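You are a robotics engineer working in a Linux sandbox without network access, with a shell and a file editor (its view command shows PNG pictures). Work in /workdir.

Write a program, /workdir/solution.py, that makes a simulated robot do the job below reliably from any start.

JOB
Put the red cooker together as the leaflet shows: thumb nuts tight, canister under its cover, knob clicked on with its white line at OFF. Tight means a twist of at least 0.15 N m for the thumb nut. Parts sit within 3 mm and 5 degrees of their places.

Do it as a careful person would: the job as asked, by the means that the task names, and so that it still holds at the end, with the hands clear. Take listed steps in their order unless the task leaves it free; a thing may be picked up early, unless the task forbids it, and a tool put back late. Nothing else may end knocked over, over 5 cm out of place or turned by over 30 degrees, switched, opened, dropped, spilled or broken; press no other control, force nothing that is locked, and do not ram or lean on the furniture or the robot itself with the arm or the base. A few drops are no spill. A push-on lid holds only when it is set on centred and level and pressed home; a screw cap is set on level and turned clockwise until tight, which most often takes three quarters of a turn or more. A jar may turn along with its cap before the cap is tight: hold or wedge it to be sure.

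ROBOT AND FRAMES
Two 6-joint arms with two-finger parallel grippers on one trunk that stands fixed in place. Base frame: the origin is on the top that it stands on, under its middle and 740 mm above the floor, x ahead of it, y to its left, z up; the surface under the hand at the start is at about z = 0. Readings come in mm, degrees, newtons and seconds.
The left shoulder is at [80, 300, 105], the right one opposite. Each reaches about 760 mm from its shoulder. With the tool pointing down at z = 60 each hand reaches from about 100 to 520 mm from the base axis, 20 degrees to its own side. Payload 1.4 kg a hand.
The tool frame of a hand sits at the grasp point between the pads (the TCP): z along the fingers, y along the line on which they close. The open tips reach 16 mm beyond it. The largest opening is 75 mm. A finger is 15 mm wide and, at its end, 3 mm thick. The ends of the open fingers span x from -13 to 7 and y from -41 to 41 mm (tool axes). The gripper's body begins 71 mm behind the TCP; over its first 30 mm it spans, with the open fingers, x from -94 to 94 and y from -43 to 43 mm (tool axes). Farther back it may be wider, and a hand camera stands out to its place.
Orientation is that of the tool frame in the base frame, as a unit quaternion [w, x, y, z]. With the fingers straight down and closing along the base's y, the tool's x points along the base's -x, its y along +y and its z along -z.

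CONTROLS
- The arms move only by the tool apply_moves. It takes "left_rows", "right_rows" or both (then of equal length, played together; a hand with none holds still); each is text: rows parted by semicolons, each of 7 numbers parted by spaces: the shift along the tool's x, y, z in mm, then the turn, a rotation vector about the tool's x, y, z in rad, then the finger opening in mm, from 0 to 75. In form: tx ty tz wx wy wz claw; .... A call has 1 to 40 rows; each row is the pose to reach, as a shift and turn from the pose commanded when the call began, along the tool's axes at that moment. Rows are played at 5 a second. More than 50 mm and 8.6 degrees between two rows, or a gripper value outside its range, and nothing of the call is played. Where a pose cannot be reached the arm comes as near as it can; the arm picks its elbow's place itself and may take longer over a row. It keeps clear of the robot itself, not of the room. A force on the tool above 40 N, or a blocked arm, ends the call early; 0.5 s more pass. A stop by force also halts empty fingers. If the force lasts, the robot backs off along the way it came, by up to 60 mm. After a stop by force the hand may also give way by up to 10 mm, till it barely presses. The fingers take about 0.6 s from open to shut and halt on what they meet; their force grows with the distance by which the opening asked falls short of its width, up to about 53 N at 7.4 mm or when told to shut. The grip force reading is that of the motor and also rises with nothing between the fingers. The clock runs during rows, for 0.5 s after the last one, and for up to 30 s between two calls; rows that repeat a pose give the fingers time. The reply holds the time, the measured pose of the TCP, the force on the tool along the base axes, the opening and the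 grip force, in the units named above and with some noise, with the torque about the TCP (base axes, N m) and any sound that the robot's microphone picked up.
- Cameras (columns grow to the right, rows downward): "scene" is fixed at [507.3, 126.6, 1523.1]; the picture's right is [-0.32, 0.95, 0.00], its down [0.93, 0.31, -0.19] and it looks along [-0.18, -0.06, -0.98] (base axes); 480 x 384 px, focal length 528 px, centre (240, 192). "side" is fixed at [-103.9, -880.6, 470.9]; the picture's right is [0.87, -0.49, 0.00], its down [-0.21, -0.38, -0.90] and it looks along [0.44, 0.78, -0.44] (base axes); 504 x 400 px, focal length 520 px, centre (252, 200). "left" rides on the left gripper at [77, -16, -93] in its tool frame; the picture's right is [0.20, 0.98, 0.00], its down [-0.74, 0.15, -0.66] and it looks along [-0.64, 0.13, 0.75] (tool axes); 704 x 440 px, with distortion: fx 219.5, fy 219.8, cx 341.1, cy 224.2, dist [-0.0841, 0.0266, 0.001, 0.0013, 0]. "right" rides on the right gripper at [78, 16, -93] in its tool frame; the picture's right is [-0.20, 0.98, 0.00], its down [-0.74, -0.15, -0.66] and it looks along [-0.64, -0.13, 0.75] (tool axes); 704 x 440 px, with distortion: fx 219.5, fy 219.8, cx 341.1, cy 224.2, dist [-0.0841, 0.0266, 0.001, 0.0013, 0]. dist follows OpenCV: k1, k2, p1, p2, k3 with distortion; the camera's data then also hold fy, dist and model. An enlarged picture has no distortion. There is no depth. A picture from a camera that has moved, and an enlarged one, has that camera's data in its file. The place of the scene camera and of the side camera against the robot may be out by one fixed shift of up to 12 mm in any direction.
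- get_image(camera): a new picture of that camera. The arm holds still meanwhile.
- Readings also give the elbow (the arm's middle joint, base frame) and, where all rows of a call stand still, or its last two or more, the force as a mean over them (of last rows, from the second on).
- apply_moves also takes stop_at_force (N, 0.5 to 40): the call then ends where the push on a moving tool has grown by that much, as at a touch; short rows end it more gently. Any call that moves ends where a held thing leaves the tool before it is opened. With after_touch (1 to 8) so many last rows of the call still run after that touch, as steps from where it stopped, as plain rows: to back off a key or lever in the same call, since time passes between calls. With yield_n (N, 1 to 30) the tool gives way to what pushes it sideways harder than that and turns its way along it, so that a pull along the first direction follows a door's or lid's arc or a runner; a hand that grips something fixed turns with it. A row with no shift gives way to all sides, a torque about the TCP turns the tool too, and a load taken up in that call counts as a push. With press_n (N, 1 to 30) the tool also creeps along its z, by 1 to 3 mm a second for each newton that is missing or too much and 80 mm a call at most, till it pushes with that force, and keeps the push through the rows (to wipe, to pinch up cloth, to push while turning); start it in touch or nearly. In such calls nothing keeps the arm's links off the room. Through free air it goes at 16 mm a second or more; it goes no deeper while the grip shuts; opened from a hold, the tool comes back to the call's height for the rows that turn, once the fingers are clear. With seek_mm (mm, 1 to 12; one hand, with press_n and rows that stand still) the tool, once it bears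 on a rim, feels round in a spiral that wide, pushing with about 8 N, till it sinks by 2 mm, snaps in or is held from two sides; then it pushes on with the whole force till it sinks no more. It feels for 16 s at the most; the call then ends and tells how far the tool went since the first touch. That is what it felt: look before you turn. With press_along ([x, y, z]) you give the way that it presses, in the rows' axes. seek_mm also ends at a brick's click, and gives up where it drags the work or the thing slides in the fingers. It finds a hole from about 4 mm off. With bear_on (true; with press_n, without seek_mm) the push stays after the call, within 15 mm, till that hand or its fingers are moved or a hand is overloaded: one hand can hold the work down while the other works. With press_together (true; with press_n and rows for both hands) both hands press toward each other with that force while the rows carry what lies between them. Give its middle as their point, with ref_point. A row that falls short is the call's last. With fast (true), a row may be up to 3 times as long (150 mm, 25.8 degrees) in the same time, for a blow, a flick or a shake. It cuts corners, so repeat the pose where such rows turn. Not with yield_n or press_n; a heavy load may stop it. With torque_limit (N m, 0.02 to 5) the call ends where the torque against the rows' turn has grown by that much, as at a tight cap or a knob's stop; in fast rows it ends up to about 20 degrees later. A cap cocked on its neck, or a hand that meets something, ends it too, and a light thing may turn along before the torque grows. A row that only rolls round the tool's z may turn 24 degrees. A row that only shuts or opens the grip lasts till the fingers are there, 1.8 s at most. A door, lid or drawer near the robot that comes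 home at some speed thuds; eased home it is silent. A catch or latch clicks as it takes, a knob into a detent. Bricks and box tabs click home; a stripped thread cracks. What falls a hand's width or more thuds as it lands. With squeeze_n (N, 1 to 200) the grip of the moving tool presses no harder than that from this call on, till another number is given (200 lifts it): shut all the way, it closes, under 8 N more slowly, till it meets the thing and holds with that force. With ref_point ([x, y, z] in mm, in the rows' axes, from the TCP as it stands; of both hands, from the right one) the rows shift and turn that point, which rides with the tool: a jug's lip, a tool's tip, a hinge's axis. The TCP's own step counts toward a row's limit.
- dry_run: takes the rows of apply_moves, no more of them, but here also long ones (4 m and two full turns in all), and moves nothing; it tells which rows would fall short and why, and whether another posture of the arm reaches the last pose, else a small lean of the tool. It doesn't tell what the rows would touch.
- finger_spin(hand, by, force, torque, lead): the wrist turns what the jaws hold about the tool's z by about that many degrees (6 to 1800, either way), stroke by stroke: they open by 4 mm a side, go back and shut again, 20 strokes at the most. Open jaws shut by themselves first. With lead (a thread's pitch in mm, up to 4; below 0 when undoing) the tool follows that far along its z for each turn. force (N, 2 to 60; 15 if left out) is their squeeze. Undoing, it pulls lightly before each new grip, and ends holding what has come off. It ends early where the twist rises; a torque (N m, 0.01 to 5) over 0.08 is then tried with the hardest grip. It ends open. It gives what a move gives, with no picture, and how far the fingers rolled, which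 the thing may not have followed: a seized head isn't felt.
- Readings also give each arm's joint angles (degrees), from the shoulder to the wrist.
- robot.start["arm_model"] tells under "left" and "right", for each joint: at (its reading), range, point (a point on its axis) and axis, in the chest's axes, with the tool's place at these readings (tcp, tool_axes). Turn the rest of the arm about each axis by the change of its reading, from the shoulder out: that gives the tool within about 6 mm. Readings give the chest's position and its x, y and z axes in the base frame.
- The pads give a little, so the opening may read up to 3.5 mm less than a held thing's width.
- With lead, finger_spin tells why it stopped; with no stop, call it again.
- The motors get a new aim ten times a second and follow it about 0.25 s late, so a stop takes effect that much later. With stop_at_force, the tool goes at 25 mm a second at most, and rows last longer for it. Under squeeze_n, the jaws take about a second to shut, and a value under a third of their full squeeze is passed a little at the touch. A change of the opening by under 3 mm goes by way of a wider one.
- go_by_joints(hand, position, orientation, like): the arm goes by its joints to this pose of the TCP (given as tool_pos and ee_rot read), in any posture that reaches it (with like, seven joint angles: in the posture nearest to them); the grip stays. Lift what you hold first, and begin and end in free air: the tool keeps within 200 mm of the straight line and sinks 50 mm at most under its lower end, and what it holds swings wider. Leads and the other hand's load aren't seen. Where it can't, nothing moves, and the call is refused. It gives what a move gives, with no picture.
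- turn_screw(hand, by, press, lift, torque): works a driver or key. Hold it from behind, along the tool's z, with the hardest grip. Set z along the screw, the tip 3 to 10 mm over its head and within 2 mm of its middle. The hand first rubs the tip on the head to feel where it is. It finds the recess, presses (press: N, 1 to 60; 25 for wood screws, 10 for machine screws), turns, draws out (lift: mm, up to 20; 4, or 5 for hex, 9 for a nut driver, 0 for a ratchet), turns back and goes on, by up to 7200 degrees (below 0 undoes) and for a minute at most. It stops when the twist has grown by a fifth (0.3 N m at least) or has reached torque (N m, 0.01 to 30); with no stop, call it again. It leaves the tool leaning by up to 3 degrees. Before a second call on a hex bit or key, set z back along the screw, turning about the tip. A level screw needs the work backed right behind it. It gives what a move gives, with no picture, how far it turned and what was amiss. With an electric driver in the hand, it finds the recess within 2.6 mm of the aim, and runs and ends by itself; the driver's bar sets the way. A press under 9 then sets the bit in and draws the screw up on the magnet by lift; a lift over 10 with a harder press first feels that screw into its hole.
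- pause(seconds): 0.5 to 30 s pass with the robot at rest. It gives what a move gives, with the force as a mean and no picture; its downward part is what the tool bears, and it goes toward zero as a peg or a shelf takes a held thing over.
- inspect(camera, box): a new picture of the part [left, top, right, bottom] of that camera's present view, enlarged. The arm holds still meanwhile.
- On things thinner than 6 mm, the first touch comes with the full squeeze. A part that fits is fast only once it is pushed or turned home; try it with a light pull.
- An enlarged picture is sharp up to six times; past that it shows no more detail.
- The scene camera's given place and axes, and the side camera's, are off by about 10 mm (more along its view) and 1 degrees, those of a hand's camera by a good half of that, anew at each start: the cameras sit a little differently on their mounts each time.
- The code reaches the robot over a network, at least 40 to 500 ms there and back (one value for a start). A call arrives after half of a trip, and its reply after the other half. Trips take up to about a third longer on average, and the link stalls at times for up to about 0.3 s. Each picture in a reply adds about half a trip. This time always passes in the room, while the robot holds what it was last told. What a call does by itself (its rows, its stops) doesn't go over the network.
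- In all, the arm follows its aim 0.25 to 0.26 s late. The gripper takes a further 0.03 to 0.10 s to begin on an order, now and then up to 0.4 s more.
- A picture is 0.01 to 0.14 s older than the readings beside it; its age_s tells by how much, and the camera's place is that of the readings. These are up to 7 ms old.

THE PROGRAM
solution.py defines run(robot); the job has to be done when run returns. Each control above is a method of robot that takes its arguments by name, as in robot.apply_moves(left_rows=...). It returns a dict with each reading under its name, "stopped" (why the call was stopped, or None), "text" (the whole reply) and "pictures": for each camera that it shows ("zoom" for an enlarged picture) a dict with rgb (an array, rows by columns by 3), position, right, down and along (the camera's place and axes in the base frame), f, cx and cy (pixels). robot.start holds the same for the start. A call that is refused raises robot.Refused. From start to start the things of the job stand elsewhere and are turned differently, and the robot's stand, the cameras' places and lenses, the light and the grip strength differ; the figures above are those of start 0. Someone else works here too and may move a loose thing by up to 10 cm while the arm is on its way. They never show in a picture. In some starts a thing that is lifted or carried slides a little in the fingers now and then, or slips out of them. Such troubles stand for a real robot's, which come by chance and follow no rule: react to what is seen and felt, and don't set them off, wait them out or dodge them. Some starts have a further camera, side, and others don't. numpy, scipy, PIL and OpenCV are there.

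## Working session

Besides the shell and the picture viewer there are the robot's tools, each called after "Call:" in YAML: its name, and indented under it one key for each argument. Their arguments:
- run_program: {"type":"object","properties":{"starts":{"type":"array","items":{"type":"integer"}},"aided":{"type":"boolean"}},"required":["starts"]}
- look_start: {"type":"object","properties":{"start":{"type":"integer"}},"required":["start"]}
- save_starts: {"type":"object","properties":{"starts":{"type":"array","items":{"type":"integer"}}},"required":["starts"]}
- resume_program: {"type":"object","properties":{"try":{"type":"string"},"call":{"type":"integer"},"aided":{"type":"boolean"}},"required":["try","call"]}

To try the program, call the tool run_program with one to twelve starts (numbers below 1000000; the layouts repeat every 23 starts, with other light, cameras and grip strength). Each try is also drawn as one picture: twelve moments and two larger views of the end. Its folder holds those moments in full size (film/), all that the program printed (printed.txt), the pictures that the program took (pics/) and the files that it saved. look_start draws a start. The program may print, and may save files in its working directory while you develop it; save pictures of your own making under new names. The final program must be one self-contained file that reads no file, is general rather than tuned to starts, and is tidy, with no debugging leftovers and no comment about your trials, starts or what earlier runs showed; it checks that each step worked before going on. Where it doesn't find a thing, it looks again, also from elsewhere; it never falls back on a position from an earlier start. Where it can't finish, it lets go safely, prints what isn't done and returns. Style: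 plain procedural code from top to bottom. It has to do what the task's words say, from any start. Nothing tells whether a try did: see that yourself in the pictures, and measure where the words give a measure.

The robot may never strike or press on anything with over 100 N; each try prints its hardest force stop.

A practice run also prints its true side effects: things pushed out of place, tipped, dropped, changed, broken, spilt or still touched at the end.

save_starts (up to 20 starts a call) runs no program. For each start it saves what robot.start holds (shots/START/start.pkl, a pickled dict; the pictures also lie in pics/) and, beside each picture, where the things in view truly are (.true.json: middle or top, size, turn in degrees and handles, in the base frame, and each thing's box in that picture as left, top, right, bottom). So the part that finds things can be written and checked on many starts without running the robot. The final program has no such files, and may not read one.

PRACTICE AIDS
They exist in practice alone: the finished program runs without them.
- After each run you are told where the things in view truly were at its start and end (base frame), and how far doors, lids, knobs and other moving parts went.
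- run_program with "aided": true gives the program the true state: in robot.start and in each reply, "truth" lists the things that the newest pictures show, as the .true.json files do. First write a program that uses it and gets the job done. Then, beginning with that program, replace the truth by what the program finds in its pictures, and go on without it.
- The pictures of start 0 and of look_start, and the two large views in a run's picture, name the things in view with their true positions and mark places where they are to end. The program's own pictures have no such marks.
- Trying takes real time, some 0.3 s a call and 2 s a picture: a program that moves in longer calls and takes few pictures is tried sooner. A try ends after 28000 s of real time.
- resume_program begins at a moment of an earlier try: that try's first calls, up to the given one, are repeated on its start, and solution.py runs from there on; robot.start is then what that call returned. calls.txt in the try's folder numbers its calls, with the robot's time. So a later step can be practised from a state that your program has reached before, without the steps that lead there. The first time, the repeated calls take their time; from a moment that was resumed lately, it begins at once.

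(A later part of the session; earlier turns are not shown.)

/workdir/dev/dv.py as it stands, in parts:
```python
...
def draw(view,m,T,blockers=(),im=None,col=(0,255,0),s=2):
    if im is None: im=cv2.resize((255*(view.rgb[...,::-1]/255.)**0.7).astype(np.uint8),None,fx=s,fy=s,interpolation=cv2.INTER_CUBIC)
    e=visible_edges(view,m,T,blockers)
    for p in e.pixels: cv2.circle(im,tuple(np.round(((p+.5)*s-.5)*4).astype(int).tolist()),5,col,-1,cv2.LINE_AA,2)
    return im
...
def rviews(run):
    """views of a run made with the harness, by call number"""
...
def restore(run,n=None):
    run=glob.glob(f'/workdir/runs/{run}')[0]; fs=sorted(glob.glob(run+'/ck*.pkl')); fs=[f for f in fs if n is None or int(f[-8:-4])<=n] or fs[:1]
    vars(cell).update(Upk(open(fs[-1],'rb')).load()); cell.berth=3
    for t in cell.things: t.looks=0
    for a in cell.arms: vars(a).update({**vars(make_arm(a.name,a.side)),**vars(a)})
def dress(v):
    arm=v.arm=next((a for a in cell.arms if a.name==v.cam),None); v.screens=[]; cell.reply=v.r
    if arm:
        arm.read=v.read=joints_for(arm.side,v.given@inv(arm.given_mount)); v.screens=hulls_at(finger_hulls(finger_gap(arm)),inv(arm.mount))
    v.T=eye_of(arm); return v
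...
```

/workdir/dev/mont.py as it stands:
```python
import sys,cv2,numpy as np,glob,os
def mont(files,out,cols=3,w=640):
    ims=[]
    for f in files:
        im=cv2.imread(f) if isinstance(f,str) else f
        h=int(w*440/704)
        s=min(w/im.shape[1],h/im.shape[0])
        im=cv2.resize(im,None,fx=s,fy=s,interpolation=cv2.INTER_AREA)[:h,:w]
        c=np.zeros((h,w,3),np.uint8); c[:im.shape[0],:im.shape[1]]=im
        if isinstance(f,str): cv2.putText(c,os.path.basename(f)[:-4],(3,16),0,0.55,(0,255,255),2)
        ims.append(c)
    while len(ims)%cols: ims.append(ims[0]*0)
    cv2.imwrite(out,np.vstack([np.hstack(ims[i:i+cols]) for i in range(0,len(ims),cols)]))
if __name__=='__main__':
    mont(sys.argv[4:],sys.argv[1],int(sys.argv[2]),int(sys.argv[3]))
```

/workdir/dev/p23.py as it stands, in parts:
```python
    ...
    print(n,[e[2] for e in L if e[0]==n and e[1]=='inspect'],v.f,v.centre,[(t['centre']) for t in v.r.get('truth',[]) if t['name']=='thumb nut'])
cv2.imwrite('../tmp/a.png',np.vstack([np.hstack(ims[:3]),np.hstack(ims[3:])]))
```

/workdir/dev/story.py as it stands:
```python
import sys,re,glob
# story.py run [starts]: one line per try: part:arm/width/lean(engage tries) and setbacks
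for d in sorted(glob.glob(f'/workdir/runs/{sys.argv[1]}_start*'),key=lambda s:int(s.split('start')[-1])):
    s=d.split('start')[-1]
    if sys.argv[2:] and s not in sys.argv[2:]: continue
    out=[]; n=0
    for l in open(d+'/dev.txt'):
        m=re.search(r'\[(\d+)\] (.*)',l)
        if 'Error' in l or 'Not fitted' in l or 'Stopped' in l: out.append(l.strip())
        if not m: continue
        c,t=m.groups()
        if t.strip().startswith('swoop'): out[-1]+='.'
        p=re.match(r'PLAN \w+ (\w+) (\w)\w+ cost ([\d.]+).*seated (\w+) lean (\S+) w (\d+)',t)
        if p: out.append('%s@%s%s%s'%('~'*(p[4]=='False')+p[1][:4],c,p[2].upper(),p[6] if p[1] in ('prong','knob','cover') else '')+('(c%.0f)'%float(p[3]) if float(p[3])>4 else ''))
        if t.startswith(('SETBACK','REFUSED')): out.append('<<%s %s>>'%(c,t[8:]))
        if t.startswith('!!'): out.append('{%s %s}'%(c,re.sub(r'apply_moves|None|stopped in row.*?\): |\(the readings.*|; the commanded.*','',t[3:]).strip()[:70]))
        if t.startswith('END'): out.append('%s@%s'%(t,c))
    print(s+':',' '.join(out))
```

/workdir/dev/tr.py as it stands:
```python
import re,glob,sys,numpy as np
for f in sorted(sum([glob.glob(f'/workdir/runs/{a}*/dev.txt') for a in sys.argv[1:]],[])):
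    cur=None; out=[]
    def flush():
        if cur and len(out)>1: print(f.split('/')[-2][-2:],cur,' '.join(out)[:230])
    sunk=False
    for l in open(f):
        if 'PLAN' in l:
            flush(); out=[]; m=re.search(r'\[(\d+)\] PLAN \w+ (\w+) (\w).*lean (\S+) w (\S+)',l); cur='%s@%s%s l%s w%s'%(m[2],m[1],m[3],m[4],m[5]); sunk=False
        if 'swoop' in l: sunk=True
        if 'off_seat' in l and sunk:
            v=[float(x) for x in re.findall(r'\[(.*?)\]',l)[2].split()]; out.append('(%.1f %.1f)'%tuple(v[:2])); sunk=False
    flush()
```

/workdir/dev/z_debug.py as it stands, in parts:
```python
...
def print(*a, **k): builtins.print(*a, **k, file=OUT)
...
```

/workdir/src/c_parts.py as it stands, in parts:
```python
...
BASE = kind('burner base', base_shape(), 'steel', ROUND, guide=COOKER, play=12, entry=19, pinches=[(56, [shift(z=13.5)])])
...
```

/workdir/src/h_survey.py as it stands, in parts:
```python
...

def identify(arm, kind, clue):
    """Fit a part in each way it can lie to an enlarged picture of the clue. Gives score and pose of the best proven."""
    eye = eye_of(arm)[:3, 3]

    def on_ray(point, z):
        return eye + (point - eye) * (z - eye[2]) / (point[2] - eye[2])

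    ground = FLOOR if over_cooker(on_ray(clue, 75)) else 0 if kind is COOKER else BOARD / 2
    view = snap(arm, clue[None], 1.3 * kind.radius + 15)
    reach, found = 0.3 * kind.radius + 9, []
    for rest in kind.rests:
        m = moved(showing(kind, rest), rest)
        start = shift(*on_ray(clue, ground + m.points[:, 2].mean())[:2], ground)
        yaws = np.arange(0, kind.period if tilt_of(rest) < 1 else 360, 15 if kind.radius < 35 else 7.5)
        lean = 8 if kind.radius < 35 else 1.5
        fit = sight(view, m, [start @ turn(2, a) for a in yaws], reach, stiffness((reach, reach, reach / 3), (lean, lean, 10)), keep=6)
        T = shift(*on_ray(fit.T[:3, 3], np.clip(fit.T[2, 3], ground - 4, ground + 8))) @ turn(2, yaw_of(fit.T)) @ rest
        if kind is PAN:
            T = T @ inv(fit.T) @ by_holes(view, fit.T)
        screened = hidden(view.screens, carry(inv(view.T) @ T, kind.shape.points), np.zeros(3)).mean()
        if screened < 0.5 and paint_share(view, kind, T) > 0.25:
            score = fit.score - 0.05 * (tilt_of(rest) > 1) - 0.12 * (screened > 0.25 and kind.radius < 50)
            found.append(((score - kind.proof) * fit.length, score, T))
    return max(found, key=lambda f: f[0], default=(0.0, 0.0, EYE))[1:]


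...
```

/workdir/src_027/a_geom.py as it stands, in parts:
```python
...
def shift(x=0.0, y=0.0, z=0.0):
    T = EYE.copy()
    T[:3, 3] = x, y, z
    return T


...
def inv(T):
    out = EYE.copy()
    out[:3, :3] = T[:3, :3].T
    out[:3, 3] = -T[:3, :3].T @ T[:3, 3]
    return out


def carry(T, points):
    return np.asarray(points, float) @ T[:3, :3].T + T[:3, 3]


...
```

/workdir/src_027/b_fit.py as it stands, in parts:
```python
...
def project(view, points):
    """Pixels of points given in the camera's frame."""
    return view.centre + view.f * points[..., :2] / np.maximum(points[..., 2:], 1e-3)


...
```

Call:
run_program:
  starts: [55,75,79,84,91,94,97,100,104,108,109,111]
  aided: true

```text
start 55: the program ran to its end; ended at 1556 s after 668 calls; force stops 0; side effects: none; picture: runs/029_start55/film.png
truly, at the start (base frame, mm): red cooker middle [364.0, -77.0, 42.0], turned -88.0 degrees; drip pan middle [450.0, 286.0, 19.0], turned -97.0 degrees; burner base middle [217.0, 333.0, 21.0], turned -174.0 degrees; flame ring middle [197.0, 164.0, 14.0], turned -1.0 degrees; burner cap middle [132.0, -31.0, 8.0], turned -17.0 degrees; pot prong middle [272.0, -287.0, 34.0], turned 180.0 degrees; pot prong middle [272.0, -334.0, 34.0], turned 180.0 degrees; pot prong middle [272.0, -381.0, 34.0], turned 180.0 degrees; pot prong middle [272.0, -428.0, 34.0], turned 180.0 degrees; blue gas canister middle [440.0, -299.0, 37.0], turned -90.0 degrees; canister cover middle [440.0, -402.0, 21.0], turned -90.0 degrees; thumb nut middle [513.0, -561.0, 9.0], turned 138.0 degrees; thumb nut middle [691.0, -371.0, 9.0], turned 84.0 degrees; control knob middle [318.0, -523.0, 20.0], turned -109.0 degrees; grey draining board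 middle [368.0, 247.0, 4.0], turned -87.0 degrees; slotted draining board middle [375.0, -387.0, 13.0], turned -90.0 degrees
truly, at the end (base frame, mm): red cooker middle [364.0, -78.0, 42.0], turned -88.0 degrees; drip pan middle [363.0, -32.0, 71.0], turned -88.0 degrees; burner base middle [362.0, -30.0, 76.0], turned 37.0 degrees; flame ring middle [362.0, -30.0, 88.0], turned -151.0 degrees; burner cap middle [362.0, -31.0, 97.0], turned -58.0 degrees; pot prong middle [360.0, 35.0, 89.0], turned 92.0 degrees; pot prong middle [297.0, -34.0, 89.0], turned -179.0 degrees; pot prong middle [365.0, -97.0, 89.0], turned -87.0 degrees; pot prong middle [429.0, -29.0, 89.0], turned 3.0 degrees; blue gas canister middle [440.0, -299.0, 37.0], turned -90.0 degrees; canister cover middle [440.0, -402.0, 21.0], turned -90.0 degrees; thumb nut middle [426.0, -90.0, 72.0], turned -171.0 degrees; thumb nut middle [297.0, 29.0, 72.0], turned 118.0 degrees; control knob middle [318.0, -523.0, 20.0], turned -109.0 degrees; grey draining board middle [368.0, 247.0, 4.0], turned -87.0 degrees; slotted draining board middle [375.0, -387.0, 13.0], turned -90.0 degrees

start 75: the program ran to its end; ended at 2000 s after 984 calls; force stops 0; side effects: none; picture: runs/029_start75/film.png
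truly, at the start (base frame, mm): red cooker middle [365.0, 40.0, 42.0], turned -87.0 degrees; drip pan middle [405.0, 392.0, 19.0], turned -83.0 degrees; burner base middle [244.0, 439.0, 21.0], turned -90.0 degrees; flame ring middle [136.0, 453.0, 7.0], turned 72.0 degrees; burner cap middle [175.0, 269.0, 9.0], turned 49.0 degrees; pot prong middle [270.0, -177.0, 34.0], turned 175.0 degrees; pot prong middle [266.0, -224.0, 34.0], turned 175.0 degrees; pot prong middle [262.0, -271.0, 34.0], turned 175.0 degrees; pot prong middle [258.0, -318.0, 34.0], turned 175.0 degrees; blue gas canister middle [436.0, -204.0, 37.0], turned -95.0 degrees; canister cover middle [478.0, -337.0, 21.0], turned 79.0 degrees; thumb nut middle [328.0, -397.0, 17.0], turned -81.0 degrees; thumb nut middle [587.0, -443.0, 9.0], turned -176.0 degrees; control knob middle [221.0, -413.0, 19.0], turned 2.0 degrees; slotted draining board middle [364.0, -286.0, 13.0], turned -95.0 degrees; grey draining board middle [364.0, 351.0, 4.0], turned -90.0 degrees
truly, at the end (base frame, mm): red cooker middle [365.0, 40.0, 42.0], turned -87.0 degrees; drip pan middle [363.0, 88.0, 71.0], turned -87.0 degrees; burner base middle [362.0, 87.0, 76.0], turned -161.0 degrees; flame ring middle [362.0, 88.0, 88.0], turned -10.0 degrees; burner cap middle [363.0, 89.0, 97.0], turned 66.0 degrees; pot prong middle [367.0, 21.0, 89.0], turned -87.0 degrees; pot prong middle [360.0, 154.0, 89.0], turned 93.0 degrees; pot prong middle [297.0, 84.0, 89.0], turned -178.0 degrees; pot prong middle [430.0, 91.0, 89.0], turned 3.0 degrees; blue gas canister middle [402.0, -71.0, 41.0], turned -87.0 degrees; canister cover middle [401.0, -71.0, 79.0], turned 93.0 degrees; thumb nut middle [428.0, 28.0,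 72.0], turned -39.0 degrees; thumb nut middle [297.0, 145.0, 72.0], turned -115.0 degrees; control knob middle [278.0, -77.0, 86.0], turned -87.0 degrees; grey draining board middle [360.0, 348.0, 4.0], turned -90.0 degrees; slotted draining board middle [364.0, -286.0, 13.0], turned -95.0 degrees

start 79: the program ran to its end; ended at 2029 s after 862 calls; force stops 0; side effects: none; picture: runs/029_start79/film.png
truly, at the start (base frame, mm): red cooker middle [372.0, 75.0, 42.0], turned -89.0 degrees; drip pan middle [489.0, 441.0, 19.0], turned -106.0 degrees; burner base middle [193.0, 479.0, 18.0], turned -22.0 degrees; flame ring middle [189.0, 69.0, 7.0], turned -108.0 degrees; burner cap middle [229.0, 368.0, 16.0], turned 48.0 degrees; pot prong middle [272.0, -137.0, 34.0], turned 180.0 degrees; pot prong middle [272.0, -184.0, 34.0], turned 180.0 degrees; pot prong middle [272.0, -231.0, 34.0], turned 180.0 degrees; pot prong middle [272.0, -278.0, 34.0], turned 180.0 degrees; blue gas canister middle [440.0, -149.0, 37.0], turned -90.0 degrees; canister cover middle [440.0, -252.0, 21.0], turned -90.0 degrees; thumb nut middle [419.0, -376.0, 10.0], turned 30.0 degrees; thumb nut middle [656.0, -320.0, 9.0], turned -98.0 degrees; control knob middle [294.0, -319.0, 21.0], turned 57.0 degrees; slotted draining board middle [375.0, -237.0, 13.0], turned -90.0 degrees; grey draining board middle [374.0, 397.0, 4.0], turned -90.0 degrees
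truly, at the end (base frame, mm): red cooker middle [368.0, 72.0, 42.0], turned -90.0 degrees; drip pan middle [369.0, 118.0, 71.0], turned -90.0 degrees; burner base middle [369.0, 120.0, 76.0], turned 135.0 degrees; flame ring middle [369.0, 120.0, 88.0], turned -63.0 degrees; burner cap middle [369.0, 121.0, 97.0], turned -42.0 degrees; pot prong middle [368.0, 185.0, 89.0], turned 89.0 degrees; pot prong middle [302.0, 118.0, 89.0], turned 179.0 degrees; pot prong middle [435.0, 118.0, 89.0], turned 0.0 degrees; pot prong middle [368.0, 52.0, 89.0], turned -90.0 degrees; blue gas canister middle [399.0, -40.0, 41.0], turned -90.0 degrees; canister cover middle [398.0, -41.0, 79.0], turned 90.0 degrees; thumb nut middle [430.0, 57.0, 72.0], turned 79.0 degrees; thumb nut middle [307.0, 181.0, 72.0], turned -50.0 degrees; control knob middle [275.0, -39.0, 86.0], turned -90.0 degrees; grey draining board middle [374.0, 397.0, 4.0], turned -90.0 degrees; slotted draining board middle [375.0, -237.0, 13.0], turned -90.0 degrees

start 84: the program ran to its end; ended at 2025 s after 1003 calls; force stops 0; side effects: none; picture: runs/029_start84/film.png
truly, at the start (base frame, mm): red cooker middle [394.0, 90.0, 42.0], turned -87.0 degrees; drip pan middle [441.0, 457.0, 19.0], turned 94.0 degrees; burner base middle [227.0, 386.0, 21.0], turned -167.0 degrees; flame ring middle [250.0, 589.0, 7.0], turned -18.0 degrees; burner cap middle [192.0, 82.0, 8.0], turned 14.0 degrees; pot prong middle [271.0, -129.0, 34.0], turned 179.0 degrees; pot prong middle [271.0, -176.0, 34.0], turned 179.0 degrees; pot prong middle [270.0, -223.0, 34.0], turned 179.0 degrees; pot prong middle [270.0, -270.0, 34.0], turned 179.0 degrees; blue gas canister middle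 [439.0, -143.0, 37.0], turned -91.0 degrees; canister cover middle [438.0, -246.0, 21.0], turned -91.0 degrees; thumb nut middle [358.0, -352.0, 17.0], turned 25.0 degrees; thumb nut middle [367.0, -462.0, 9.0], turned 33.0 degrees; control knob middle [190.0, -281.0, 18.0], turned -17.0 degrees; slotted draining board middle [373.0, -230.0, 13.0], turned -91.0 degrees; grey draining board middle [375.0, 403.0, 4.0], turned -90.0 degrees
truly, at the end (base frame, mm): red cooker middle [392.0, 88.0, 42.0], turned -87.0 degrees; drip pan middle [389.0, 134.0, 71.0], turned 93.0 degrees; burner base middle [389.0, 135.0, 76.0], turned 121.0 degrees; flame ring middle [389.0, 136.0, 88.0], turned 77.0 degrees; burner cap middle [390.0, 136.0, 97.0], turned 72.0 degrees; pot prong middle [386.0, 200.0, 89.0], turned 92.0 degrees; pot prong middle [455.0, 137.0, 89.0], turned 3.0 degrees; pot prong middle [393.0, 68.0, 89.0], turned -87.0 degrees; pot prong middle [323.0, 131.0, 89.0], turned -179.0 degrees; blue gas canister middle [429.0, -23.0, 41.0], turned -87.0 degrees; canister cover middle [428.0, -23.0, 79.0], turned -88.0 degrees; thumb nut middle [324.0, 193.0, 72.0], turned 75.0 degrees; thumb nut middle [454.0, 76.0, 72.0], turned 101.0 degrees; control knob middle [304.0, -29.0, 86.0], turned -87.0 degrees; grey draining board middle [375.0, 403.0, 4.0], turned -90.0 degrees; slotted draining board middle [373.0, -231.0, 13.0], turned -91.0 degrees

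start 91: the program ran to its end; ended at 2102 s after 994 calls; force stops 0; side effects: none; picture: runs/029_start91/film.png
truly, at the start (base frame, mm): red cooker middle [387.0, 140.0, 42.0], turned -90.0 degrees; drip pan middle [435.0, 531.0, 19.0], turned 16.0 degrees; burner base middle [136.0, 435.0, 13.0], turned -27.0 degrees; flame ring middle [129.0, 553.0, 7.0], turned 168.0 degrees; burner cap middle [226.0, 651.0, 8.0], turned 30.0 degrees; pot prong middle [272.0, -87.0, 34.0], turned 180.0 degrees; pot prong middle [272.0, -134.0, 34.0], turned 180.0 degrees; pot prong middle [272.0, -181.0, 34.0], turned 180.0 degrees; pot prong middle [272.0, -228.0, 34.0], turned 180.0 degrees; blue gas canister middle [440.0, -99.0, 37.0], turned -90.0 degrees; canister cover middle [440.0, -202.0, 21.0], turned -90.0 degrees; thumb nut middle [433.0, -310.0, 17.0], turned -173.0 degrees; thumb nut middle [450.0, -387.0, 9.0], turned -17.0 degrees; control knob middle [269.0, -338.0, 13.0], turned 17.0 degrees; slotted draining board middle [375.0, -187.0, 13.0], turned -90.0 degrees; grey draining board middle [375.0, 453.0, 4.0], turned -90.0 degrees
truly, at the end (base frame, mm): red cooker middle [387.0, 141.0, 42.0], turned -89.0 degrees; drip pan middle [386.0, 189.0, 71.0], turned -89.0 degrees; burner base middle [386.0, 188.0, 76.0], turned -162.0 degrees; flame ring middle [386.0, 188.0, 88.0], turned 87.0 degrees; burner cap middle [386.0, 189.0, 97.0], turned 122.0 degrees; pot prong middle [452.0, 189.0, 89.0], turned 1.0 degrees; pot prong middle [385.0, 255.0, 89.0], turned 90.0 degrees; pot prong middle [319.0, 188.0, 89.0], turned -179.0 degrees; pot prong middle [387.0, 122.0, 89.0], turned -90.0 degrees; blue gas canister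 middle [420.0, 29.0, 41.0], turned -89.0 degrees; canister cover middle [419.0, 29.0, 79.0], turned -90.0 degrees; thumb nut middle [324.0, 249.0, 72.0], turned -123.0 degrees; thumb nut middle [449.0, 127.0, 72.0], turned 6.0 degrees; control knob middle [295.0, 28.0, 86.0], turned -90.0 degrees; grey draining board middle [375.0, 453.0, 4.0], turned -90.0 degrees; slotted draining board middle [375.0, -187.0, 13.0], turned -90.0 degrees

start 94: the program ran to its end; ended at 2875 s after 1986 calls; force stops 0; side effects: none; picture: runs/029_start94/film.png
truly, at the start (base frame, mm): red cooker middle [343.0, 21.0, 42.0], turned -89.0 degrees; drip pan middle [391.0, 436.0, 19.0], turned -96.0 degrees; burner base middle [90.0, 478.0, 13.0], turned 94.0 degrees; flame ring middle [120.0, 132.0, 7.0], turned -85.0 degrees; burner cap middle [435.0, 254.0, 16.0], turned -172.0 degrees; pot prong middle [222.0, -187.0, 34.0], turned 180.0 degrees; pot prong middle [222.0, -234.0, 34.0], turned 180.0 degrees; pot prong middle [222.0, -281.0, 34.0], turned 180.0 degrees; pot prong middle [222.0, -328.0, 34.0], turned 180.0 degrees; blue gas canister middle [390.0, -199.0, 37.0], turned -90.0 degrees; canister cover middle [481.0, -313.0, 21.0], turned 77.0 degrees; thumb nut middle [323.0, -344.0, 17.0], turned 87.0 degrees; thumb nut middle [515.0, -429.0, 13.0], turned -121.0 degrees; control knob middle [331.0, -478.0, 13.0], turned -127.0 degrees; slotted draining board middle [325.0, -287.0, 13.0], turned -90.0 degrees; grey draining board middle [325.0, 353.0, 4.0], turned -90.0 degrees
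truly, at the end (base frame, mm): red cooker middle [343.0, 21.0, 42.0], turned -89.0 degrees; drip pan middle [343.0, 67.0, 71.0], turned 91.0 degrees; burner base middle [90.0, 478.0, 13.0], turned 94.0 degrees; flame ring middle [120.0, 132.0, 7.0], turned -85.0 degrees; burner cap middle [435.0, 254.0, 16.0], turned -172.0 degrees; pot prong middle [222.0, -187.0, 34.0], turned -180.0 degrees; pot prong middle [222.0, -234.0, 34.0], turned -180.0 degrees; pot prong middle [222.0, -281.0, 34.0], turned -180.0 degrees; pot prong middle [222.0, -328.0, 34.0], turned -180.0 degrees; blue gas canister middle [390.0, -199.0, 37.0], turned -90.0 degrees; canister cover middle [481.0, -313.0, 21.0], turned 77.0 degrees; thumb nut middle [405.0, 8.0, 72.0], turned 140.0 degrees; thumb nut middle [278.0, 129.0, 72.0], turned -54.0 degrees; control knob middle [331.0, -478.0, 13.0], turned -127.0 degrees; grey draining board middle [325.0, 353.0, 4.0], turned -90.0 degrees; cooker leaflet middle [600.0, 33.0, 133.0], turned -90.0 degrees

start 97: the program ran to its end; ended at 2243 s after 1122 calls; force stops 0; side effects: none; picture: runs/029_start97/film.png
truly, at the start (base frame, mm): red cooker middle [359.0, 21.0, 42.0], turned 7.0 degrees; drip pan middle [450.0, 447.0, 19.0], turned -4.0 degrees; burner base middle [271.0, 490.0, 19.0], turned -165.0 degrees; flame ring middle [466.0, 262.0, 15.0], turned -51.0 degrees; burner cap middle [227.0, 394.0, 16.0], turned 178.0 degrees; pot prong middle [262.0, -172.0, 34.0], turned 178.0 degrees; pot prong middle [260.0, -219.0, 34.0], turned 178.0 degrees; pot prong middle [258.0, -266.0, 34.0], turned 178.0 degrees; pot prong middle [256.0, -313.0, 34.0], turned 178.0 degrees; blue gas canister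 middle [429.0, -191.0, 37.0], turned -92.0 degrees; canister cover middle [425.0, -294.0, 21.0], turned -92.0 degrees; thumb nut middle [348.0, -485.0, 9.0], turned -57.0 degrees; thumb nut middle [531.0, -463.0, 9.0], turned -67.0 degrees; control knob middle [253.0, -442.0, 13.0], turned 109.0 degrees; slotted draining board middle [361.0, -276.0, 13.0], turned -92.0 degrees; grey draining board middle [375.0, 353.0, 4.0], turned -90.0 degrees
truly, at the end (base frame, mm): red cooker middle [360.0, 21.0, 42.0], turned 7.0 degrees; drip pan middle [312.0, 16.0, 71.0], turned 7.0 degrees; burner base middle [313.0, 16.0, 76.0], turned 66.0 degrees; flame ring middle [314.0, 17.0, 88.0], turned -84.0 degrees; burner cap middle [313.0, 16.0, 97.0], turned 84.0 degrees; pot prong middle [304.0, 82.0, 89.0], turned 97.0 degrees; pot prong middle [247.0, 8.0, 89.0], turned -174.0 degrees; pot prong middle [320.0, -49.0, 89.0], turned -83.0 degrees; pot prong middle [378.0, 24.0, 89.0], turned 7.0 degrees; blue gas canister middle [468.0, 62.0, 41.0], turned 7.0 degrees; canister cover middle [467.0, 66.0, 79.0], turned 7.0 degrees; thumb nut middle [259.0, -54.0, 72.0], turned 36.0 degrees; thumb nut middle [367.0, 84.0, 72.0], turned -10.0 degrees; control knob middle [482.0, -58.0, 86.0], turned 7.0 degrees; grey draining board middle [375.0, 353.0, 4.0], turned -90.0 degrees; slotted draining board middle [361.0, -277.0, 13.0], turned -92.0 degrees

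start 100: the program ran to its end; ended at 1714 s after 760 calls; force stops 0; side effects: none; picture: runs/029_start100/film.png
truly, at the start (base frame, mm): red cooker middle [345.0, 33.0, 42.0], turned 18.0 degrees; drip pan middle [455.0, 415.0, 19.0], turned 35.0 degrees; burner base middle [255.0, 441.0, 21.0], turned -90.0 degrees; flame ring middle [253.0, 327.0, 15.0], turned -111.0 degrees; burner cap middle [108.0, 452.0, 8.0], turned -137.0 degrees; pot prong middle [272.0, -187.0, 34.0], turned 180.0 degrees; pot prong middle [272.0, -234.0, 34.0], turned 180.0 degrees; pot prong middle [272.0, -281.0, 34.0], turned 180.0 degrees; pot prong middle [272.0, -328.0, 34.0], turned 180.0 degrees; blue gas canister middle [440.0, -199.0, 37.0], turned -90.0 degrees; canister cover middle [440.0, -302.0, 21.0], turned -90.0 degrees; thumb nut middle [296.0, -449.0, 9.0], turned 99.0 degrees; thumb nut middle [592.0, -354.0, 9.0], turned 87.0 degrees; control knob middle [196.0, -398.0, 19.0], turned 75.0 degrees; grey draining board middle [375.0, 353.0, 4.0], turned -90.0 degrees; slotted draining board middle [375.0, -287.0, 13.0], turned -90.0 degrees
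truly, at the end (base frame, mm): red cooker middle [344.0, 33.0, 42.0], turned 18.0 degrees; drip pan middle [299.0, 18.0, 71.0], turned 18.0 degrees; burner base middle [299.0, 19.0, 76.0], turned -173.0 degrees; flame ring middle [299.0, 19.0, 88.0], turned 175.0 degrees; burner cap middle [300.0, 19.0, 97.0], turned 69.0 degrees; pot prong middle [279.0, 81.0, 89.0], turned 109.0 degrees; pot prong middle [236.0, -3.0, 89.0], turned -162.0 degrees; pot prong middle [320.0, -44.0, 89.0], turned -71.0 degrees; pot prong middle [362.0, 39.0, 89.0], turned 18.0 degrees; blue gas canister middle [440.0, -199.0, 37.0], turned -90.0 degrees; canister cover middle [440.0, -302.0, 21.0], turned -90.0 degrees; thumb nut middle [260.0, -59.0, 72.0], turned -176.0 degrees; thumb nut middle [339.0, 97.0, 72.0], turned 138.0 degrees; control knob middle [479.0, -21.0, 86.0], turned 18.0 degrees; grey draining board middle [375.0, 353.0, 4.0], turned -90.0 degrees; slotted draining board middle [375.0, -287.0, 13.0], turned -90.0 degrees

start 104: the program ran to its end; ended at 2011 s after 944 calls; force stops 0; side effects: none; picture: runs/029_start104/film.png
truly, at the start (base frame, mm): red cooker middle [388.0, 26.0, 42.0], turned -90.0 degrees; drip pan middle [442.0, 438.0, 19.0], turned -90.0 degrees; burner base middle [160.0, 204.0, 13.0], turned -173.0 degrees; flame ring middle [198.0, 449.0, 15.0], turned -39.0 degrees; burner cap middle [194.0, 65.0, 8.0], turned -27.0 degrees; pot prong middle [272.0, -187.0, 34.0], turned 180.0 degrees; pot prong middle [272.0, -234.0, 34.0], turned 180.0 degrees; pot prong middle [272.0, -281.0, 34.0], turned 180.0 degrees; pot prong middle [272.0, -328.0, 34.0], turned 180.0 degrees; blue gas canister middle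 [440.0, -199.0, 37.0], turned -90.0 degrees; canister cover middle [440.0, -302.0, 21.0], turned -90.0 degrees; thumb nut middle [405.0, -461.0, 9.0], turned -90.0 degrees; thumb nut middle [491.0, -434.0, 13.0], turned -2.0 degrees; control knob middle [349.0, -389.0, 21.0], turned 65.0 degrees; slotted draining board middle [375.0, -287.0, 13.0], turned -90.0 degrees; grey draining board middle [340.0, 362.0, 4.0], turned -92.0 degrees
truly, at the end (base frame, mm): red cooker middle [387.0, 26.0, 42.0], turned -90.0 degrees; drip pan middle [388.0, 72.0, 71.0], turned -90.0 degrees; burner base middle [387.0, 73.0, 76.0], turned 159.0 degrees; flame ring middle [388.0, 73.0, 88.0], turned -130.0 degrees; burner cap middle [389.0, 73.0, 97.0], turned 30.0 degrees; pot prong middle [322.0, 73.0, 89.0], turned 179.0 degrees; pot prong middle [388.0, 139.0, 89.0], turned 90.0 degrees; pot prong middle [454.0, 72.0, 89.0], turned -1.0 degrees; pot prong middle [387.0, 6.0, 89.0], turned -90.0 degrees; blue gas canister middle [416.0, -86.0, 41.0], turned -90.0 degrees; canister cover middle [416.0, -86.0, 79.0], turned 89.0 degrees; thumb nut middle [448.0, 11.0, 72.0], turned -31.0 degrees; thumb nut middle [325.0, 136.0, 72.0], turned 128.0 degrees; control knob middle [293.0, -85.0, 86.0], turned -90.0 degrees; grey draining board middle [340.0, 362.0, 4.0], turned -92.0 degrees; slotted draining board middle [375.0, -287.0, 13.0], turned -90.0 degrees

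start 108: the program ran to its end; ended at 2204 s after 1022 calls; force stops 0; side effects: none; picture: runs/029_start108/film.png
truly, at the start (base frame, mm): red cooker middle [358.0, 27.0, 42.0], turned -93.0 degrees; drip pan middle [505.0, 410.0, 19.0], turned 58.0 degrees; burner base middle [217.0, 478.0, 21.0], turned -137.0 degrees; flame ring middle [268.0, 238.0, 15.0], turned -179.0 degrees; burner cap middle [131.0, 207.0, 8.0], turned 166.0 degrees; pot prong middle [252.0, -209.0, 34.0], turned -178.0 degrees; pot prong middle [253.0, -256.0, 34.0], turned -178.0 degrees; pot prong middle [255.0, -303.0, 34.0], turned -178.0 degrees; pot prong middle [256.0, -350.0, 34.0], turned -178.0 degrees; blue gas canister middle [420.0, -215.0, 37.0], turned -88.0 degrees; canister cover middle [423.0, -318.0, 21.0], turned -88.0 degrees; thumb nut middle [387.0, -514.0, 9.0], turned 130.0 degrees; thumb nut middle [510.0, -427.0, 17.0], turned 15.0 degrees; control knob middle [323.0, -413.0, 21.0], turned 52.0 degrees; grey draining board middle [375.0, 353.0, 4.0], turned -90.0 degrees; slotted draining board middle [358.0, -305.0, 13.0], turned -88.0 degrees
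truly, at the end (base frame, mm): red cooker middle [369.0, 25.0, 42.0], turned -93.0 degrees; drip pan middle [371.0, 71.0, 71.0], turned -93.0 degrees; flame ring middle [371.0, 73.0, 88.0], turned -33.0 degrees; burner cap middle [371.0, 73.0, 97.0], turned 44.0 degrees; pot prong middle [374.0, 137.0, 89.0], turned 87.0 degrees; pot prong middle [305.0, 74.0, 89.0], turned 176.0 degrees; pot prong middle [437.0, 67.0, 89.0], turned -3.0 degrees; pot prong middle [367.0, 4.0, 89.0], turned -93.0 degrees; blue gas canister middle [394.0, -89.0, 41.0], turned -93.0 degrees; canister cover middle [392.0, -89.0, 79.0], turned 87.0 degrees; thumb nut middle [430.0, 6.0, 72.0], turned -152.0 degrees; thumb nut middle [313.0, 137.0, 72.0], turned 89.0 degrees; control knob middle [269.0, -82.0, 86.0], turned -94.0 degrees; grey draining board middle [375.0, 353.0, 4.0], turned -90.0 degrees; slotted draining board middle [358.0, -305.0, 13.0], turned -88.0 degrees

start 109: the program ran to its end; ended at 1900 s after 834 calls; force stops 0; side effects: none; picture: runs/029_start109/film.png
truly, at the start (base frame, mm): red cooker middle [401.0, 27.0, 42.0], turned -94.0 degrees; drip pan middle [498.0, 408.0, 19.0], turned 89.0 degrees; burner base middle [244.0, 249.0, 21.0], turned 25.0 degrees; flame ring middle [193.0, 438.0, 14.0], turned -118.0 degrees; burner cap middle [172.0, 38.0, 8.0], turned -108.0 degrees; pot prong middle [272.0, -187.0, 34.0], turned 180.0 degrees; pot prong middle [272.0, -234.0, 34.0], turned 180.0 degrees; pot prong middle [272.0, -281.0, 34.0], turned 180.0 degrees; pot prong middle [272.0, -328.0, 34.0], turned 180.0 degrees; blue gas canister middle [440.0, -199.0, 37.0], turned -90.0 degrees; canister cover middle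 [440.0, -302.0, 21.0], turned -90.0 degrees; thumb nut middle [410.0, -436.0, 13.0], turned -2.0 degrees; thumb nut middle [639.0, -365.0, 9.0], turned 142.0 degrees; control knob middle [225.0, -424.0, 19.0], turned 174.0 degrees; slotted draining board middle [375.0, -287.0, 13.0], turned -90.0 degrees; grey draining board middle [366.0, 354.0, 4.0], turned -92.0 degrees
truly, at the end (base frame, mm): red cooker middle [399.0, 27.0, 42.0], turned -94.0 degrees; drip pan middle [402.0, 73.0, 71.0], turned 86.0 degrees; burner base middle [402.0, 73.0, 76.0], turned -28.0 degrees; flame ring middle [402.0, 73.0, 88.0], turned 84.0 degrees; burner cap middle [402.0, 73.0, 97.0], turned -67.0 degrees; pot prong middle [406.0, 139.0, 89.0], turned 86.0 degrees; pot prong middle [336.0, 78.0, 89.0], turned 176.0 degrees; pot prong middle [397.0, 7.0, 89.0], turned -94.0 degrees; pot prong middle [468.0, 69.0, 89.0], turned -4.0 degrees; blue gas canister middle [424.0, -87.0, 41.0], turned -94.0 degrees; canister cover middle [423.0, -88.0, 79.0], turned -94.0 degrees; thumb nut middle [345.0, 140.0, 72.0], turned 109.0 degrees; thumb nut middle [460.0, 7.0, 72.0], turned 170.0 degrees; control knob middle [299.0, -79.0, 86.0], turned -94.0 degrees; grey draining board middle [366.0, 354.0, 4.0], turned -92.0 degrees; slotted draining board middle [375.0, -285.0, 13.0], turned -90.0 degrees

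start 111: the program ran to its end; ended at 1837 s after 819 calls; force stops 0; side effects: none; picture: runs/029_start111/film.png
truly, at the start (base frame, mm): red cooker middle [406.0, 126.0, 42.0], turned -92.0 degrees; drip pan middle [446.0, 497.0, 19.0], turned 173.0 degrees; burner base middle [274.0, 619.0, 13.0], turned 46.0 degrees; flame ring middle [197.0, 411.0, 13.0], turned 117.0 degrees; burner cap middle [173.0, 305.0, 8.0], turned 93.0 degrees; pot prong middle [272.0, -87.0, 34.0], turned 180.0 degrees; pot prong middle [272.0, -134.0, 34.0], turned 180.0 degrees; pot prong middle [272.0, -181.0, 34.0], turned -180.0 degrees; pot prong middle [272.0, -228.0, 34.0], turned -180.0 degrees; blue gas canister middle [440.0, -99.0, 37.0], turned -90.0 degrees; canister cover middle [440.0, -202.0, 21.0], turned -90.0 degrees; thumb nut middle [349.0, -391.0, 9.0], turned 46.0 degrees; thumb nut middle [484.0, -326.0, 10.0], turned -179.0 degrees; control knob middle [277.0, -327.0, 18.0], turned 13.0 degrees; slotted draining board middle [375.0, -187.0, 13.0], turned -90.0 degrees; grey draining board middle [375.0, 453.0, 4.0], turned -90.0 degrees
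truly, at the end (base frame, mm): red cooker middle [406.0, 126.0, 42.0], turned -92.0 degrees; drip pan middle [407.0, 174.0, 71.0], turned 88.0 degrees; burner base middle [407.0, 173.0, 76.0], turned 58.0 degrees; flame ring middle [407.0, 174.0, 88.0], turned 14.0 degrees; burner cap middle [407.0, 175.0, 97.0], turned 136.0 degrees; pot prong middle [408.0, 240.0, 89.0], turned 88.0 degrees; pot prong middle [340.0, 176.0, 89.0], turned 178.0 degrees; pot prong middle [405.0, 108.0, 89.0], turned -91.0 degrees; pot prong middle [473.0, 172.0, 89.0], turned -1.0 degrees; blue gas canister middle [434.0, 13.0, 41.0], turned -92.0 degrees; canister cover middle [433.0, 13.0, 79.0], turned -92.0 degrees; thumb nut middle [468.0, 109.0, 72.0], turned -178.0 degrees; thumb nut middle [347.0, 237.0, 72.0], turned -103.0 degrees; control knob middle [310.0, 17.0, 86.0], turned -92.0 degrees; grey draining board middle [375.0, 453.0, 4.0], turned -90.0 degrees; slotted draining board middle [375.0, -186.0, 13.0], turned -90.0 degrees
```

```bash
cd /workdir; python3 dev/story.py 029; python3 dev/tr.py 029
```

```text
55: pan@90L. nut@127R.. ~nut@234R(c7) ~nut@237R(c7) nut@268R. base@367L. ring@402R ring@406R. cap@439R. pron@468R56. pron@501R56. pron@541R56.. pron@590R56. <<625 no hand can bring the control knob to its place>> <<632 no hand can bring the control knob to its place>> <<636 no hand can bring the control knob to its place>> <<640 no hand can bring the control knob to its place>> <<644 no hand can bring the control knob to its place>> <<648 no hand can bring the control knob to its place>> <<652 no hand can bring the control knob to its place>> <<656 no hand can bring the control knob to its place>> <<660 no hand can bring the control knob to its place>> <<664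 no hand can bring the control knob to its place>> <<668 no hand can bring the control knob to its place>> AssertionError: too many setbacks END t=2596 cpu=380@668
75: pan@78L. nut@112R... nut@320R. base@470L. ring@506L {517 the held thing left the tool} <<517 the left arm was held up>> ring@526L. cap@557L cap@559L. pron@591R56. pron@629L5. pron@666R56.. pron@717R56.... pron@790L5. pron@823L56. knob@860R35 ~knob@863R35 knob@886R11. {912 heard: snap} cani@917R. cove@955R55. END t=3046 cpu=288@984
79: pan@98L. nut@135R. nut@284R. base@432L base@435L. ring@472L. cap@504L. pron@535R56.. pron@593L56. pron@634R56. pron@673L5. pron@711R56. knob@751R11. {782 heard: snap} cani@787R. cove@828R55 cove@830R55. END t=2971 cpu=258@862
84: pan@93L. nut@128R. nut@343R. base@546L. ring@583L. cap@622L. pron@650L56. pron@687L5.. pron@733L56 pron@736R56.. pron@785L5. pron@825L56. knob@865R35 ~knob@868R11(c8) knob@890R11. {918 heard: snap} cani@923R. cove@970R55. END t=3065 cpu=261@1003
91: pan@116L. ~nut@153R ~nut@156R nut@183L. ~nut@279R ~nut@282R nut@308L. base@545L. ring@581L ring@583L. cap@617L cap@619L. pron@653L56. pron@693L5. pron@733L56. pron@771L56 pron@774L56.. ~knob@833R11 ~knob@836R11 knob@860R11.. {897 heard: snap} cani@902R cani@904R. cove@957R55 cove@959R55. END t=3087 cpu=326@994
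94: pan@126L. nut@163R. ~nut@262R(c13) ~nut@288R(c9) nut@313L nut@316L. <<546 no burner base is to be seen>> <<690 no burner base is to be seen>> <<836 no burner base is to be seen>> <<978 no burner base is to be seen>> <<1125 no burner base is to be seen>> <<1268 no burner base is to be seen>> <<1413 no burner base is to be seen>> <<1556 no burner base is to be seen>> <<1700 no burner base is to be seen>> <<1843 no burner base is to be seen>> <<1986 no burner base is to be seen>> AssertionError: too many setbacks END t=4008 cpu=448@1986
97: pan@79L. nut@114R nut@117R... nut@232R nut@234R..... base@413L base@416L. ring@453L. cap@483L. pron@514R56...... pron@603R56.. pron@652R56. pron@685R56. ~knob@718R11 ~knob@720R11 knob@744R11..... {832 heard: snap} <<838 no hand can bring the gas canister to its place>> ~cani@845R(c17) cani@869L ~cani@873L(c4) cani@896L... <<959 the pose is out of reach>> cani@979L... <<1031 the pose is out of reach>> cani@1051L(c5). cove@1087R55(c5). END t=3440 cpu=366@1122
100: pan@97L. nut@132R. nut@227R.. base@361L. ring@397L. cap@429L. pron@458R56. pron@492R56. pron@527R56. pron@564R56. knob@601R11 ~knob@603R11(c5) knob@626R11. {655 heard: snap} <<660 no hand can bring the gas canister to its place>> <<670 no hand can bring the gas canister to its place>> <<680 no hand can bring the gas canister to its place>> <<690 no hand can bring the gas canister to its place>> <<700 no hand can bring the gas canister to its place>> <<710 no hand can bring the gas canister to its place>> <<720 no hand can bring the gas canister to its place>> <<730 no hand can bring the gas canister to its place>> <<740 no hand can bring the gas canister to its place>> <<750 no hand can bring the gas canister to its place>> <<760 no hand can bring the gas canister to its place>>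 AssertionError: too many setbacks END t=2600 cpu=292@760
104: pan@83L. nut@119R.... ~nut@307R(c11) nut@334L nut@338L. base@432L. ring@466L. cap@497L. pron@530R56. pron@567L5... pron@636R56. pron@680L5. pron@715R56. pron@751R56. knob@790R11..... {867 heard: snap} cani@872R. cove@911R55 cove@913R55. END t=3019 cpu=305@944
108: pan@89L........ nut@224R.. nut@354R. base@486L. ring@522L. cap@551L. pron@583R56.... pron@661L5. pron@697R56.... pron@770R56.... pron@852R56(c4).. knob@905R11. {933 heard: snap} cani@938R. cove@976R55.. END t=3336 cpu=306@1022
109: pan@85L. nut@121R.. ~nut@258R(c9) nut@282L nut@285L. base@377L. ring@410L ring@412L.. cap@454L. pron@487R56. pron@524L5.. pron@575R56. pron@615L5(c6). pron@661R56.. knob@711R11 knob@713R35.. {751 heard: snap} cani@756R. cove@797R55 cove@799R55. END t=2833 cpu=285@834
111: pan@87L. ~nut@123R nut@148L. ~nut@242R nut@266L. base@360L. ring@392L ring@394L.. cap@436L cap@438L. pron@469L56. pron@513L56.. pron@562L5. pron@595L5.. pron@640L56. knob@678R35 <<681 the control knob is not where it was>> ~knob@689R11 knob@713R11. {739 heard: snap} cani@744R(c5). cove@788R55. END t=2828 cpu=289@819
00 nut@227r l20 w26 (-1.6 0.1) (0.4 -0.3)
04 nut@119r l20 w26 (-0.8 2.4) (1.1 -0.2) (0.3 -0.6) (0.6 1.3)
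04 prong@567l l20 w5.9 (0.7 2.1) (-0.4 -2.2) (3.4 -0.2)
04 knob@790r l5 w11.6 (0.2 -0.7) (2.2 0.8) (-1.7 -2.4) (1.5 1.3) (-1.0 -0.6)
08 pan@89l l15 w2 (0.5 0.0) (0.6 0.0) (0.6 -3.1) (0.4 0.9) (0.3 0.6) (-2.0 -2.3) (1.9 0.8) (3.7 -1.3)
08 nut@224r l20 w26 (-0.4 0.1) (1.4 -0.2)
08 prong@583r l15 w56.0 (2.1 1.0) (-0.3 -0.0) (0.9 -2.4) (0.2 2.8)
08 prong@697r l15 w56.0 (0.9 -2.7) (-0.1 -0.7) (0.6 -1.9) (1.1 1.2)
08 prong@770r l15 w56.0 (1.3 -0.1) (1.7 -0.4) (0.2 -3.0) (0.3 2.8)
08 prong@852r l35 w56.0 (-1.2 1.7) (0.2 -0.5)
08 cover@976r l5 w55.6 (-0.2 2.3) (0.4 0.5)
09 nut@121r l30 w26 (0.8 2.8) (-0.1 0.0)
09 ring@412l l10 w58 (0.4 2.5) (-0.2 -0.8)
09 prong@524l l20 w5.9 (-0.2 2.2) (0.5 -0.4)
09 prong@661r l20 w56.0 (-0.8 -1.4) (0.7 0.0)
09 knob@713r l10 w35.8 (-1.0 -2.2) (0.6 1.8)
11 ring@394l l0 w58 (-2.5 -0.8) (0.4 -0.2)
11 prong@513l l15 w56.0 (0.4 -2.3) (0.5 -0.2)
11 prong@595l l10 w5.9 (2.8 1.0) (-1.6 0.1)
55 nut@127r l20 w26 (-1.9 2.0) (0.2 1.4)
55 prong@541r l20 w56.0 (-3.0 -0.2) (-1.4 -1.8)
75 nut@112r l20 w26 (-0.6 3.0) (-0.6 -1.5) (-1.1 0.4)
75 prong@666r l20 w56.0 (-2.9 -0.5) (-0.6 -2.8)
75 prong@717r l20 w56.0 (-1.1 -1.8) (1.4 0.4) (-1.0 0.0) (-0.0 2.9)
79 prong@535r l20 w56.0 (1.0 -0.5) (0.6 2.1)
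84 prong@687l l15 w5.9 (0.9 1.6) (-0.3 -0.4)
84 prong@736r l30 w56.0 (0.3 -2.0) (0.3 0.1)
91 prong@774l l35 w56.0 (2.0 5.4) (-0.1 1.8)
91 knob@860r l10 w11.6 (1.4 -0.9) (-0.4 0.4)
97 nut@117r l10 w26 (-2.2 -1.9) (-0.0 1.0) (-0.4 -1.0)
97 nut@234r l20 w26 (-1.9 -0.2) (0.8 0.7) (-0.8 -2.8) (-1.7 1.6) (-0.4 -1.1)
97 prong@514r l10 w56.0 (0.6 -2.0) (-0.5 -1.6) (0.1 -2.3) (0.2 2.0) (-0.3 -1.2) (-0.3 0.1)
97 prong@603r l20 w56.0 (-2.4 -0.6) (-0.7 1.6)
97 knob@744r l20 w11.6 (-0.7 -1.3) (-1.9 -0.2) (-0.9 -0.7) (0.5 1.9) (0.9 -0.1)
97 canister@896l l15 w50 (-0.4 -4.4) (-0.2 -4.0)
97 canister@979l l10 w50 (-0.3 -3.6) (-0.9 -2.5)
```

```bash
cd /workdir/dev; grep SEARCH ../runs/029_start94/dev.txt | head -30 | cut -c1-200; cat p10.py; cat > p27.py <<'EOF'
from dv import *
run='029_start94'; L,V=rviews(run); restore(run,400)
P=np.array([90,478,13.]); ims=[]
for n,v in V.items():
    if n>546: break
    if v.who and 'identify' not in v.who: continue
    dress(v); s=carry(inv(v.T),P); px=project(v,s)
    if s[2]>0 and (px>0).all() and (px<v.size).all():
        sc=[round(e[3]['score'],2) for e in L if e[0]==n and e[1]=='fit']
        print(n,v.cam,px.round(),sc)
        im=draw(v,BASE.shape,inv(v.T)@shift(90,478,0),s=1) if not sc else (255*(v.rgb[...,::-1]/255.)**0.7).astype(np.uint8); im=cv2.resize(im,(400,300)); cv2.putText(im,str(n),(5,20),0,.6,(0,255,255),2); ims.append(im)
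ims=ims[:16]; ims+=[ims[0]*0]*(-len(ims)%4)
cv2.imwrite('../tmp/a.png',np.vstack([np.hstack(ims[k:k+4]) for k in range(0,len(ims),4)]))
EOF
python3 p27.py
```

```text
[6] SEARCH None cooker 15/y0 | missing []
[92] SEARCH None pan 7/y-1 cover 15/y0 canister 3/y0 ring 5 nut 4 nut 5/t90:90 cap 5 prong 5/y-0 prong 5/y-0 prong 5/y0 prong 4/y0 | missing ['control knob', 'burner base']
[105] SEARCH None knob 7/y-1 | missing ['burner base']
[116] SEARCH None  | missing ['burner base']
[126] SEARCH None  | missing ['burner base']
[415] SEARCH None  | missing ['burner base']
[424] SEARCH None  | missing ['burner base']
[435] SEARCH None  | missing ['burner base']
[446] SEARCH None  | missing ['burner base']
[456] SEARCH None  | missing ['burner base']
[463] SEARCH left  | missing ['burner base']
[473] SEARCH left  | missing ['burner base']
[483] SEARCH left  | missing ['burner base']
[492] SEARCH left  | missing ['burner base']
[503] SEARCH left  | missing ['burner base']
[509] SEARCH right  | missing ['burner base']
[519] SEARCH right  | missing ['burner base']
[529] SEARCH right  | missing ['burner base']
[532] SEARCH right  | missing ['burner base']
[535] SEARCH right  | missing ['burner base']
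[546] SEARCH right  | missing ['burner base']
[560] SEARCH None  | missing ['burner base']
[569] SEARCH None  | missing ['burner base']
[580] SEARCH None  | missing ['burner base']
[591] SEARCH None  | missing ['burner base']
[601] SEARCH None  | missing ['burner base']
[609] SEARCH left  | missing ['burner base']
[619] SEARCH left  | missing ['burner base']
[629] SEARCH left  | missing ['burner base']
[637] SEARCH left  | missing ['burner base']
from dv import *
def why(run,n,kind,T=None,armk=0,every=1):
    restore(run,n); th=loose(kind)[0]
    if kind is NUT: th=max(loose(kind),key=lambda t:t.T[0,3])
    if T is not None: th.T=T
    print(run,th.T[:3,3],'foot',cell.foot,'mid',cell.middle)
    arm=cell.arms[armk]; print(arm.offsets,arm.drift)
    packed = obstacles(without=[th], extra=hulls_at(kind.shape, th.T) * (kind is not RING) + [ground_under(kind, th.T)])
    H=np.split(packed[0],packed[1][1:])
    for g,w,lean in list(zip(kind.grips,kind.widths,LEANS))[::every]:
        P=th.T@kind.spins@g; s=strain(arm,P,lift_of(kind,th.T))
        if not np.isfinite(s).any():
            q=joints_at(arm,P); k=leeway(q).min(1).argmax(); print(lean,'joints',q[k]); continue
        out=[]
        for k in np.flatnonzero(np.isfinite(s)):
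            q=joints_at(arm,P[k]); hand=hand_balls(arm.side,wide_gap(kind,th.T,w))
            foot,fore,balls=body_at(arm,q,hand); rf,_,rh=arm_balls(arm.side,q,arm.open_hand)
            cl=[clearance(np.r_[foot[-2:],fore,balls],bundle([h])) for h in H]
            out.append((min(room(arm,q,hand,packed,True)),s[k].round(1),q.round(),np.argmin(cl),np.round([min(cl),separation(foot,balls)+8,separation(rf,rh)+6,separation(GUARDED,rh)],1)))
        print(lean,*max(out,key=lambda o:o[0])[1:])
if __name__=='__main__':
    why('026_start53',644,CAP,shift(178.3,293,-2.5),0)
    why('026_start55',264,NUT,None,1)
5 scene [ 56. 147.] []
19 right [449. 435.] []
64 scene [ 56. 147.] []
95 scene [ 56. 147.] []
98 scene [274. 197.] [np.float64(0.74)]
108 scene [ 56. 147.] []
118 scene [ 56. 147.] []
407 scene [ 56. 147.] []
416 scene [ 56. 147.] []
427 scene [ 56. 147.] []
428 scene [274. 197.] [np.float64(0.74)]
438 scene [ 56. 147.] []
448 scene [ 56. 147.] []
521 right [496. 181.] []
522 right [669. 341.] [np.float64(0.36)]
538 right [533.  64.] []
539 right [440. 155.] [np.float64(0.32)]
542 right [145. 287.] [np.float64(0.13)]
544 right [622. 306.] [np.float64(0.06)]
545 right [439. 280.] [np.float64(0.12)]
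546 right [585. 211.] [np.float64(0.07)]
```

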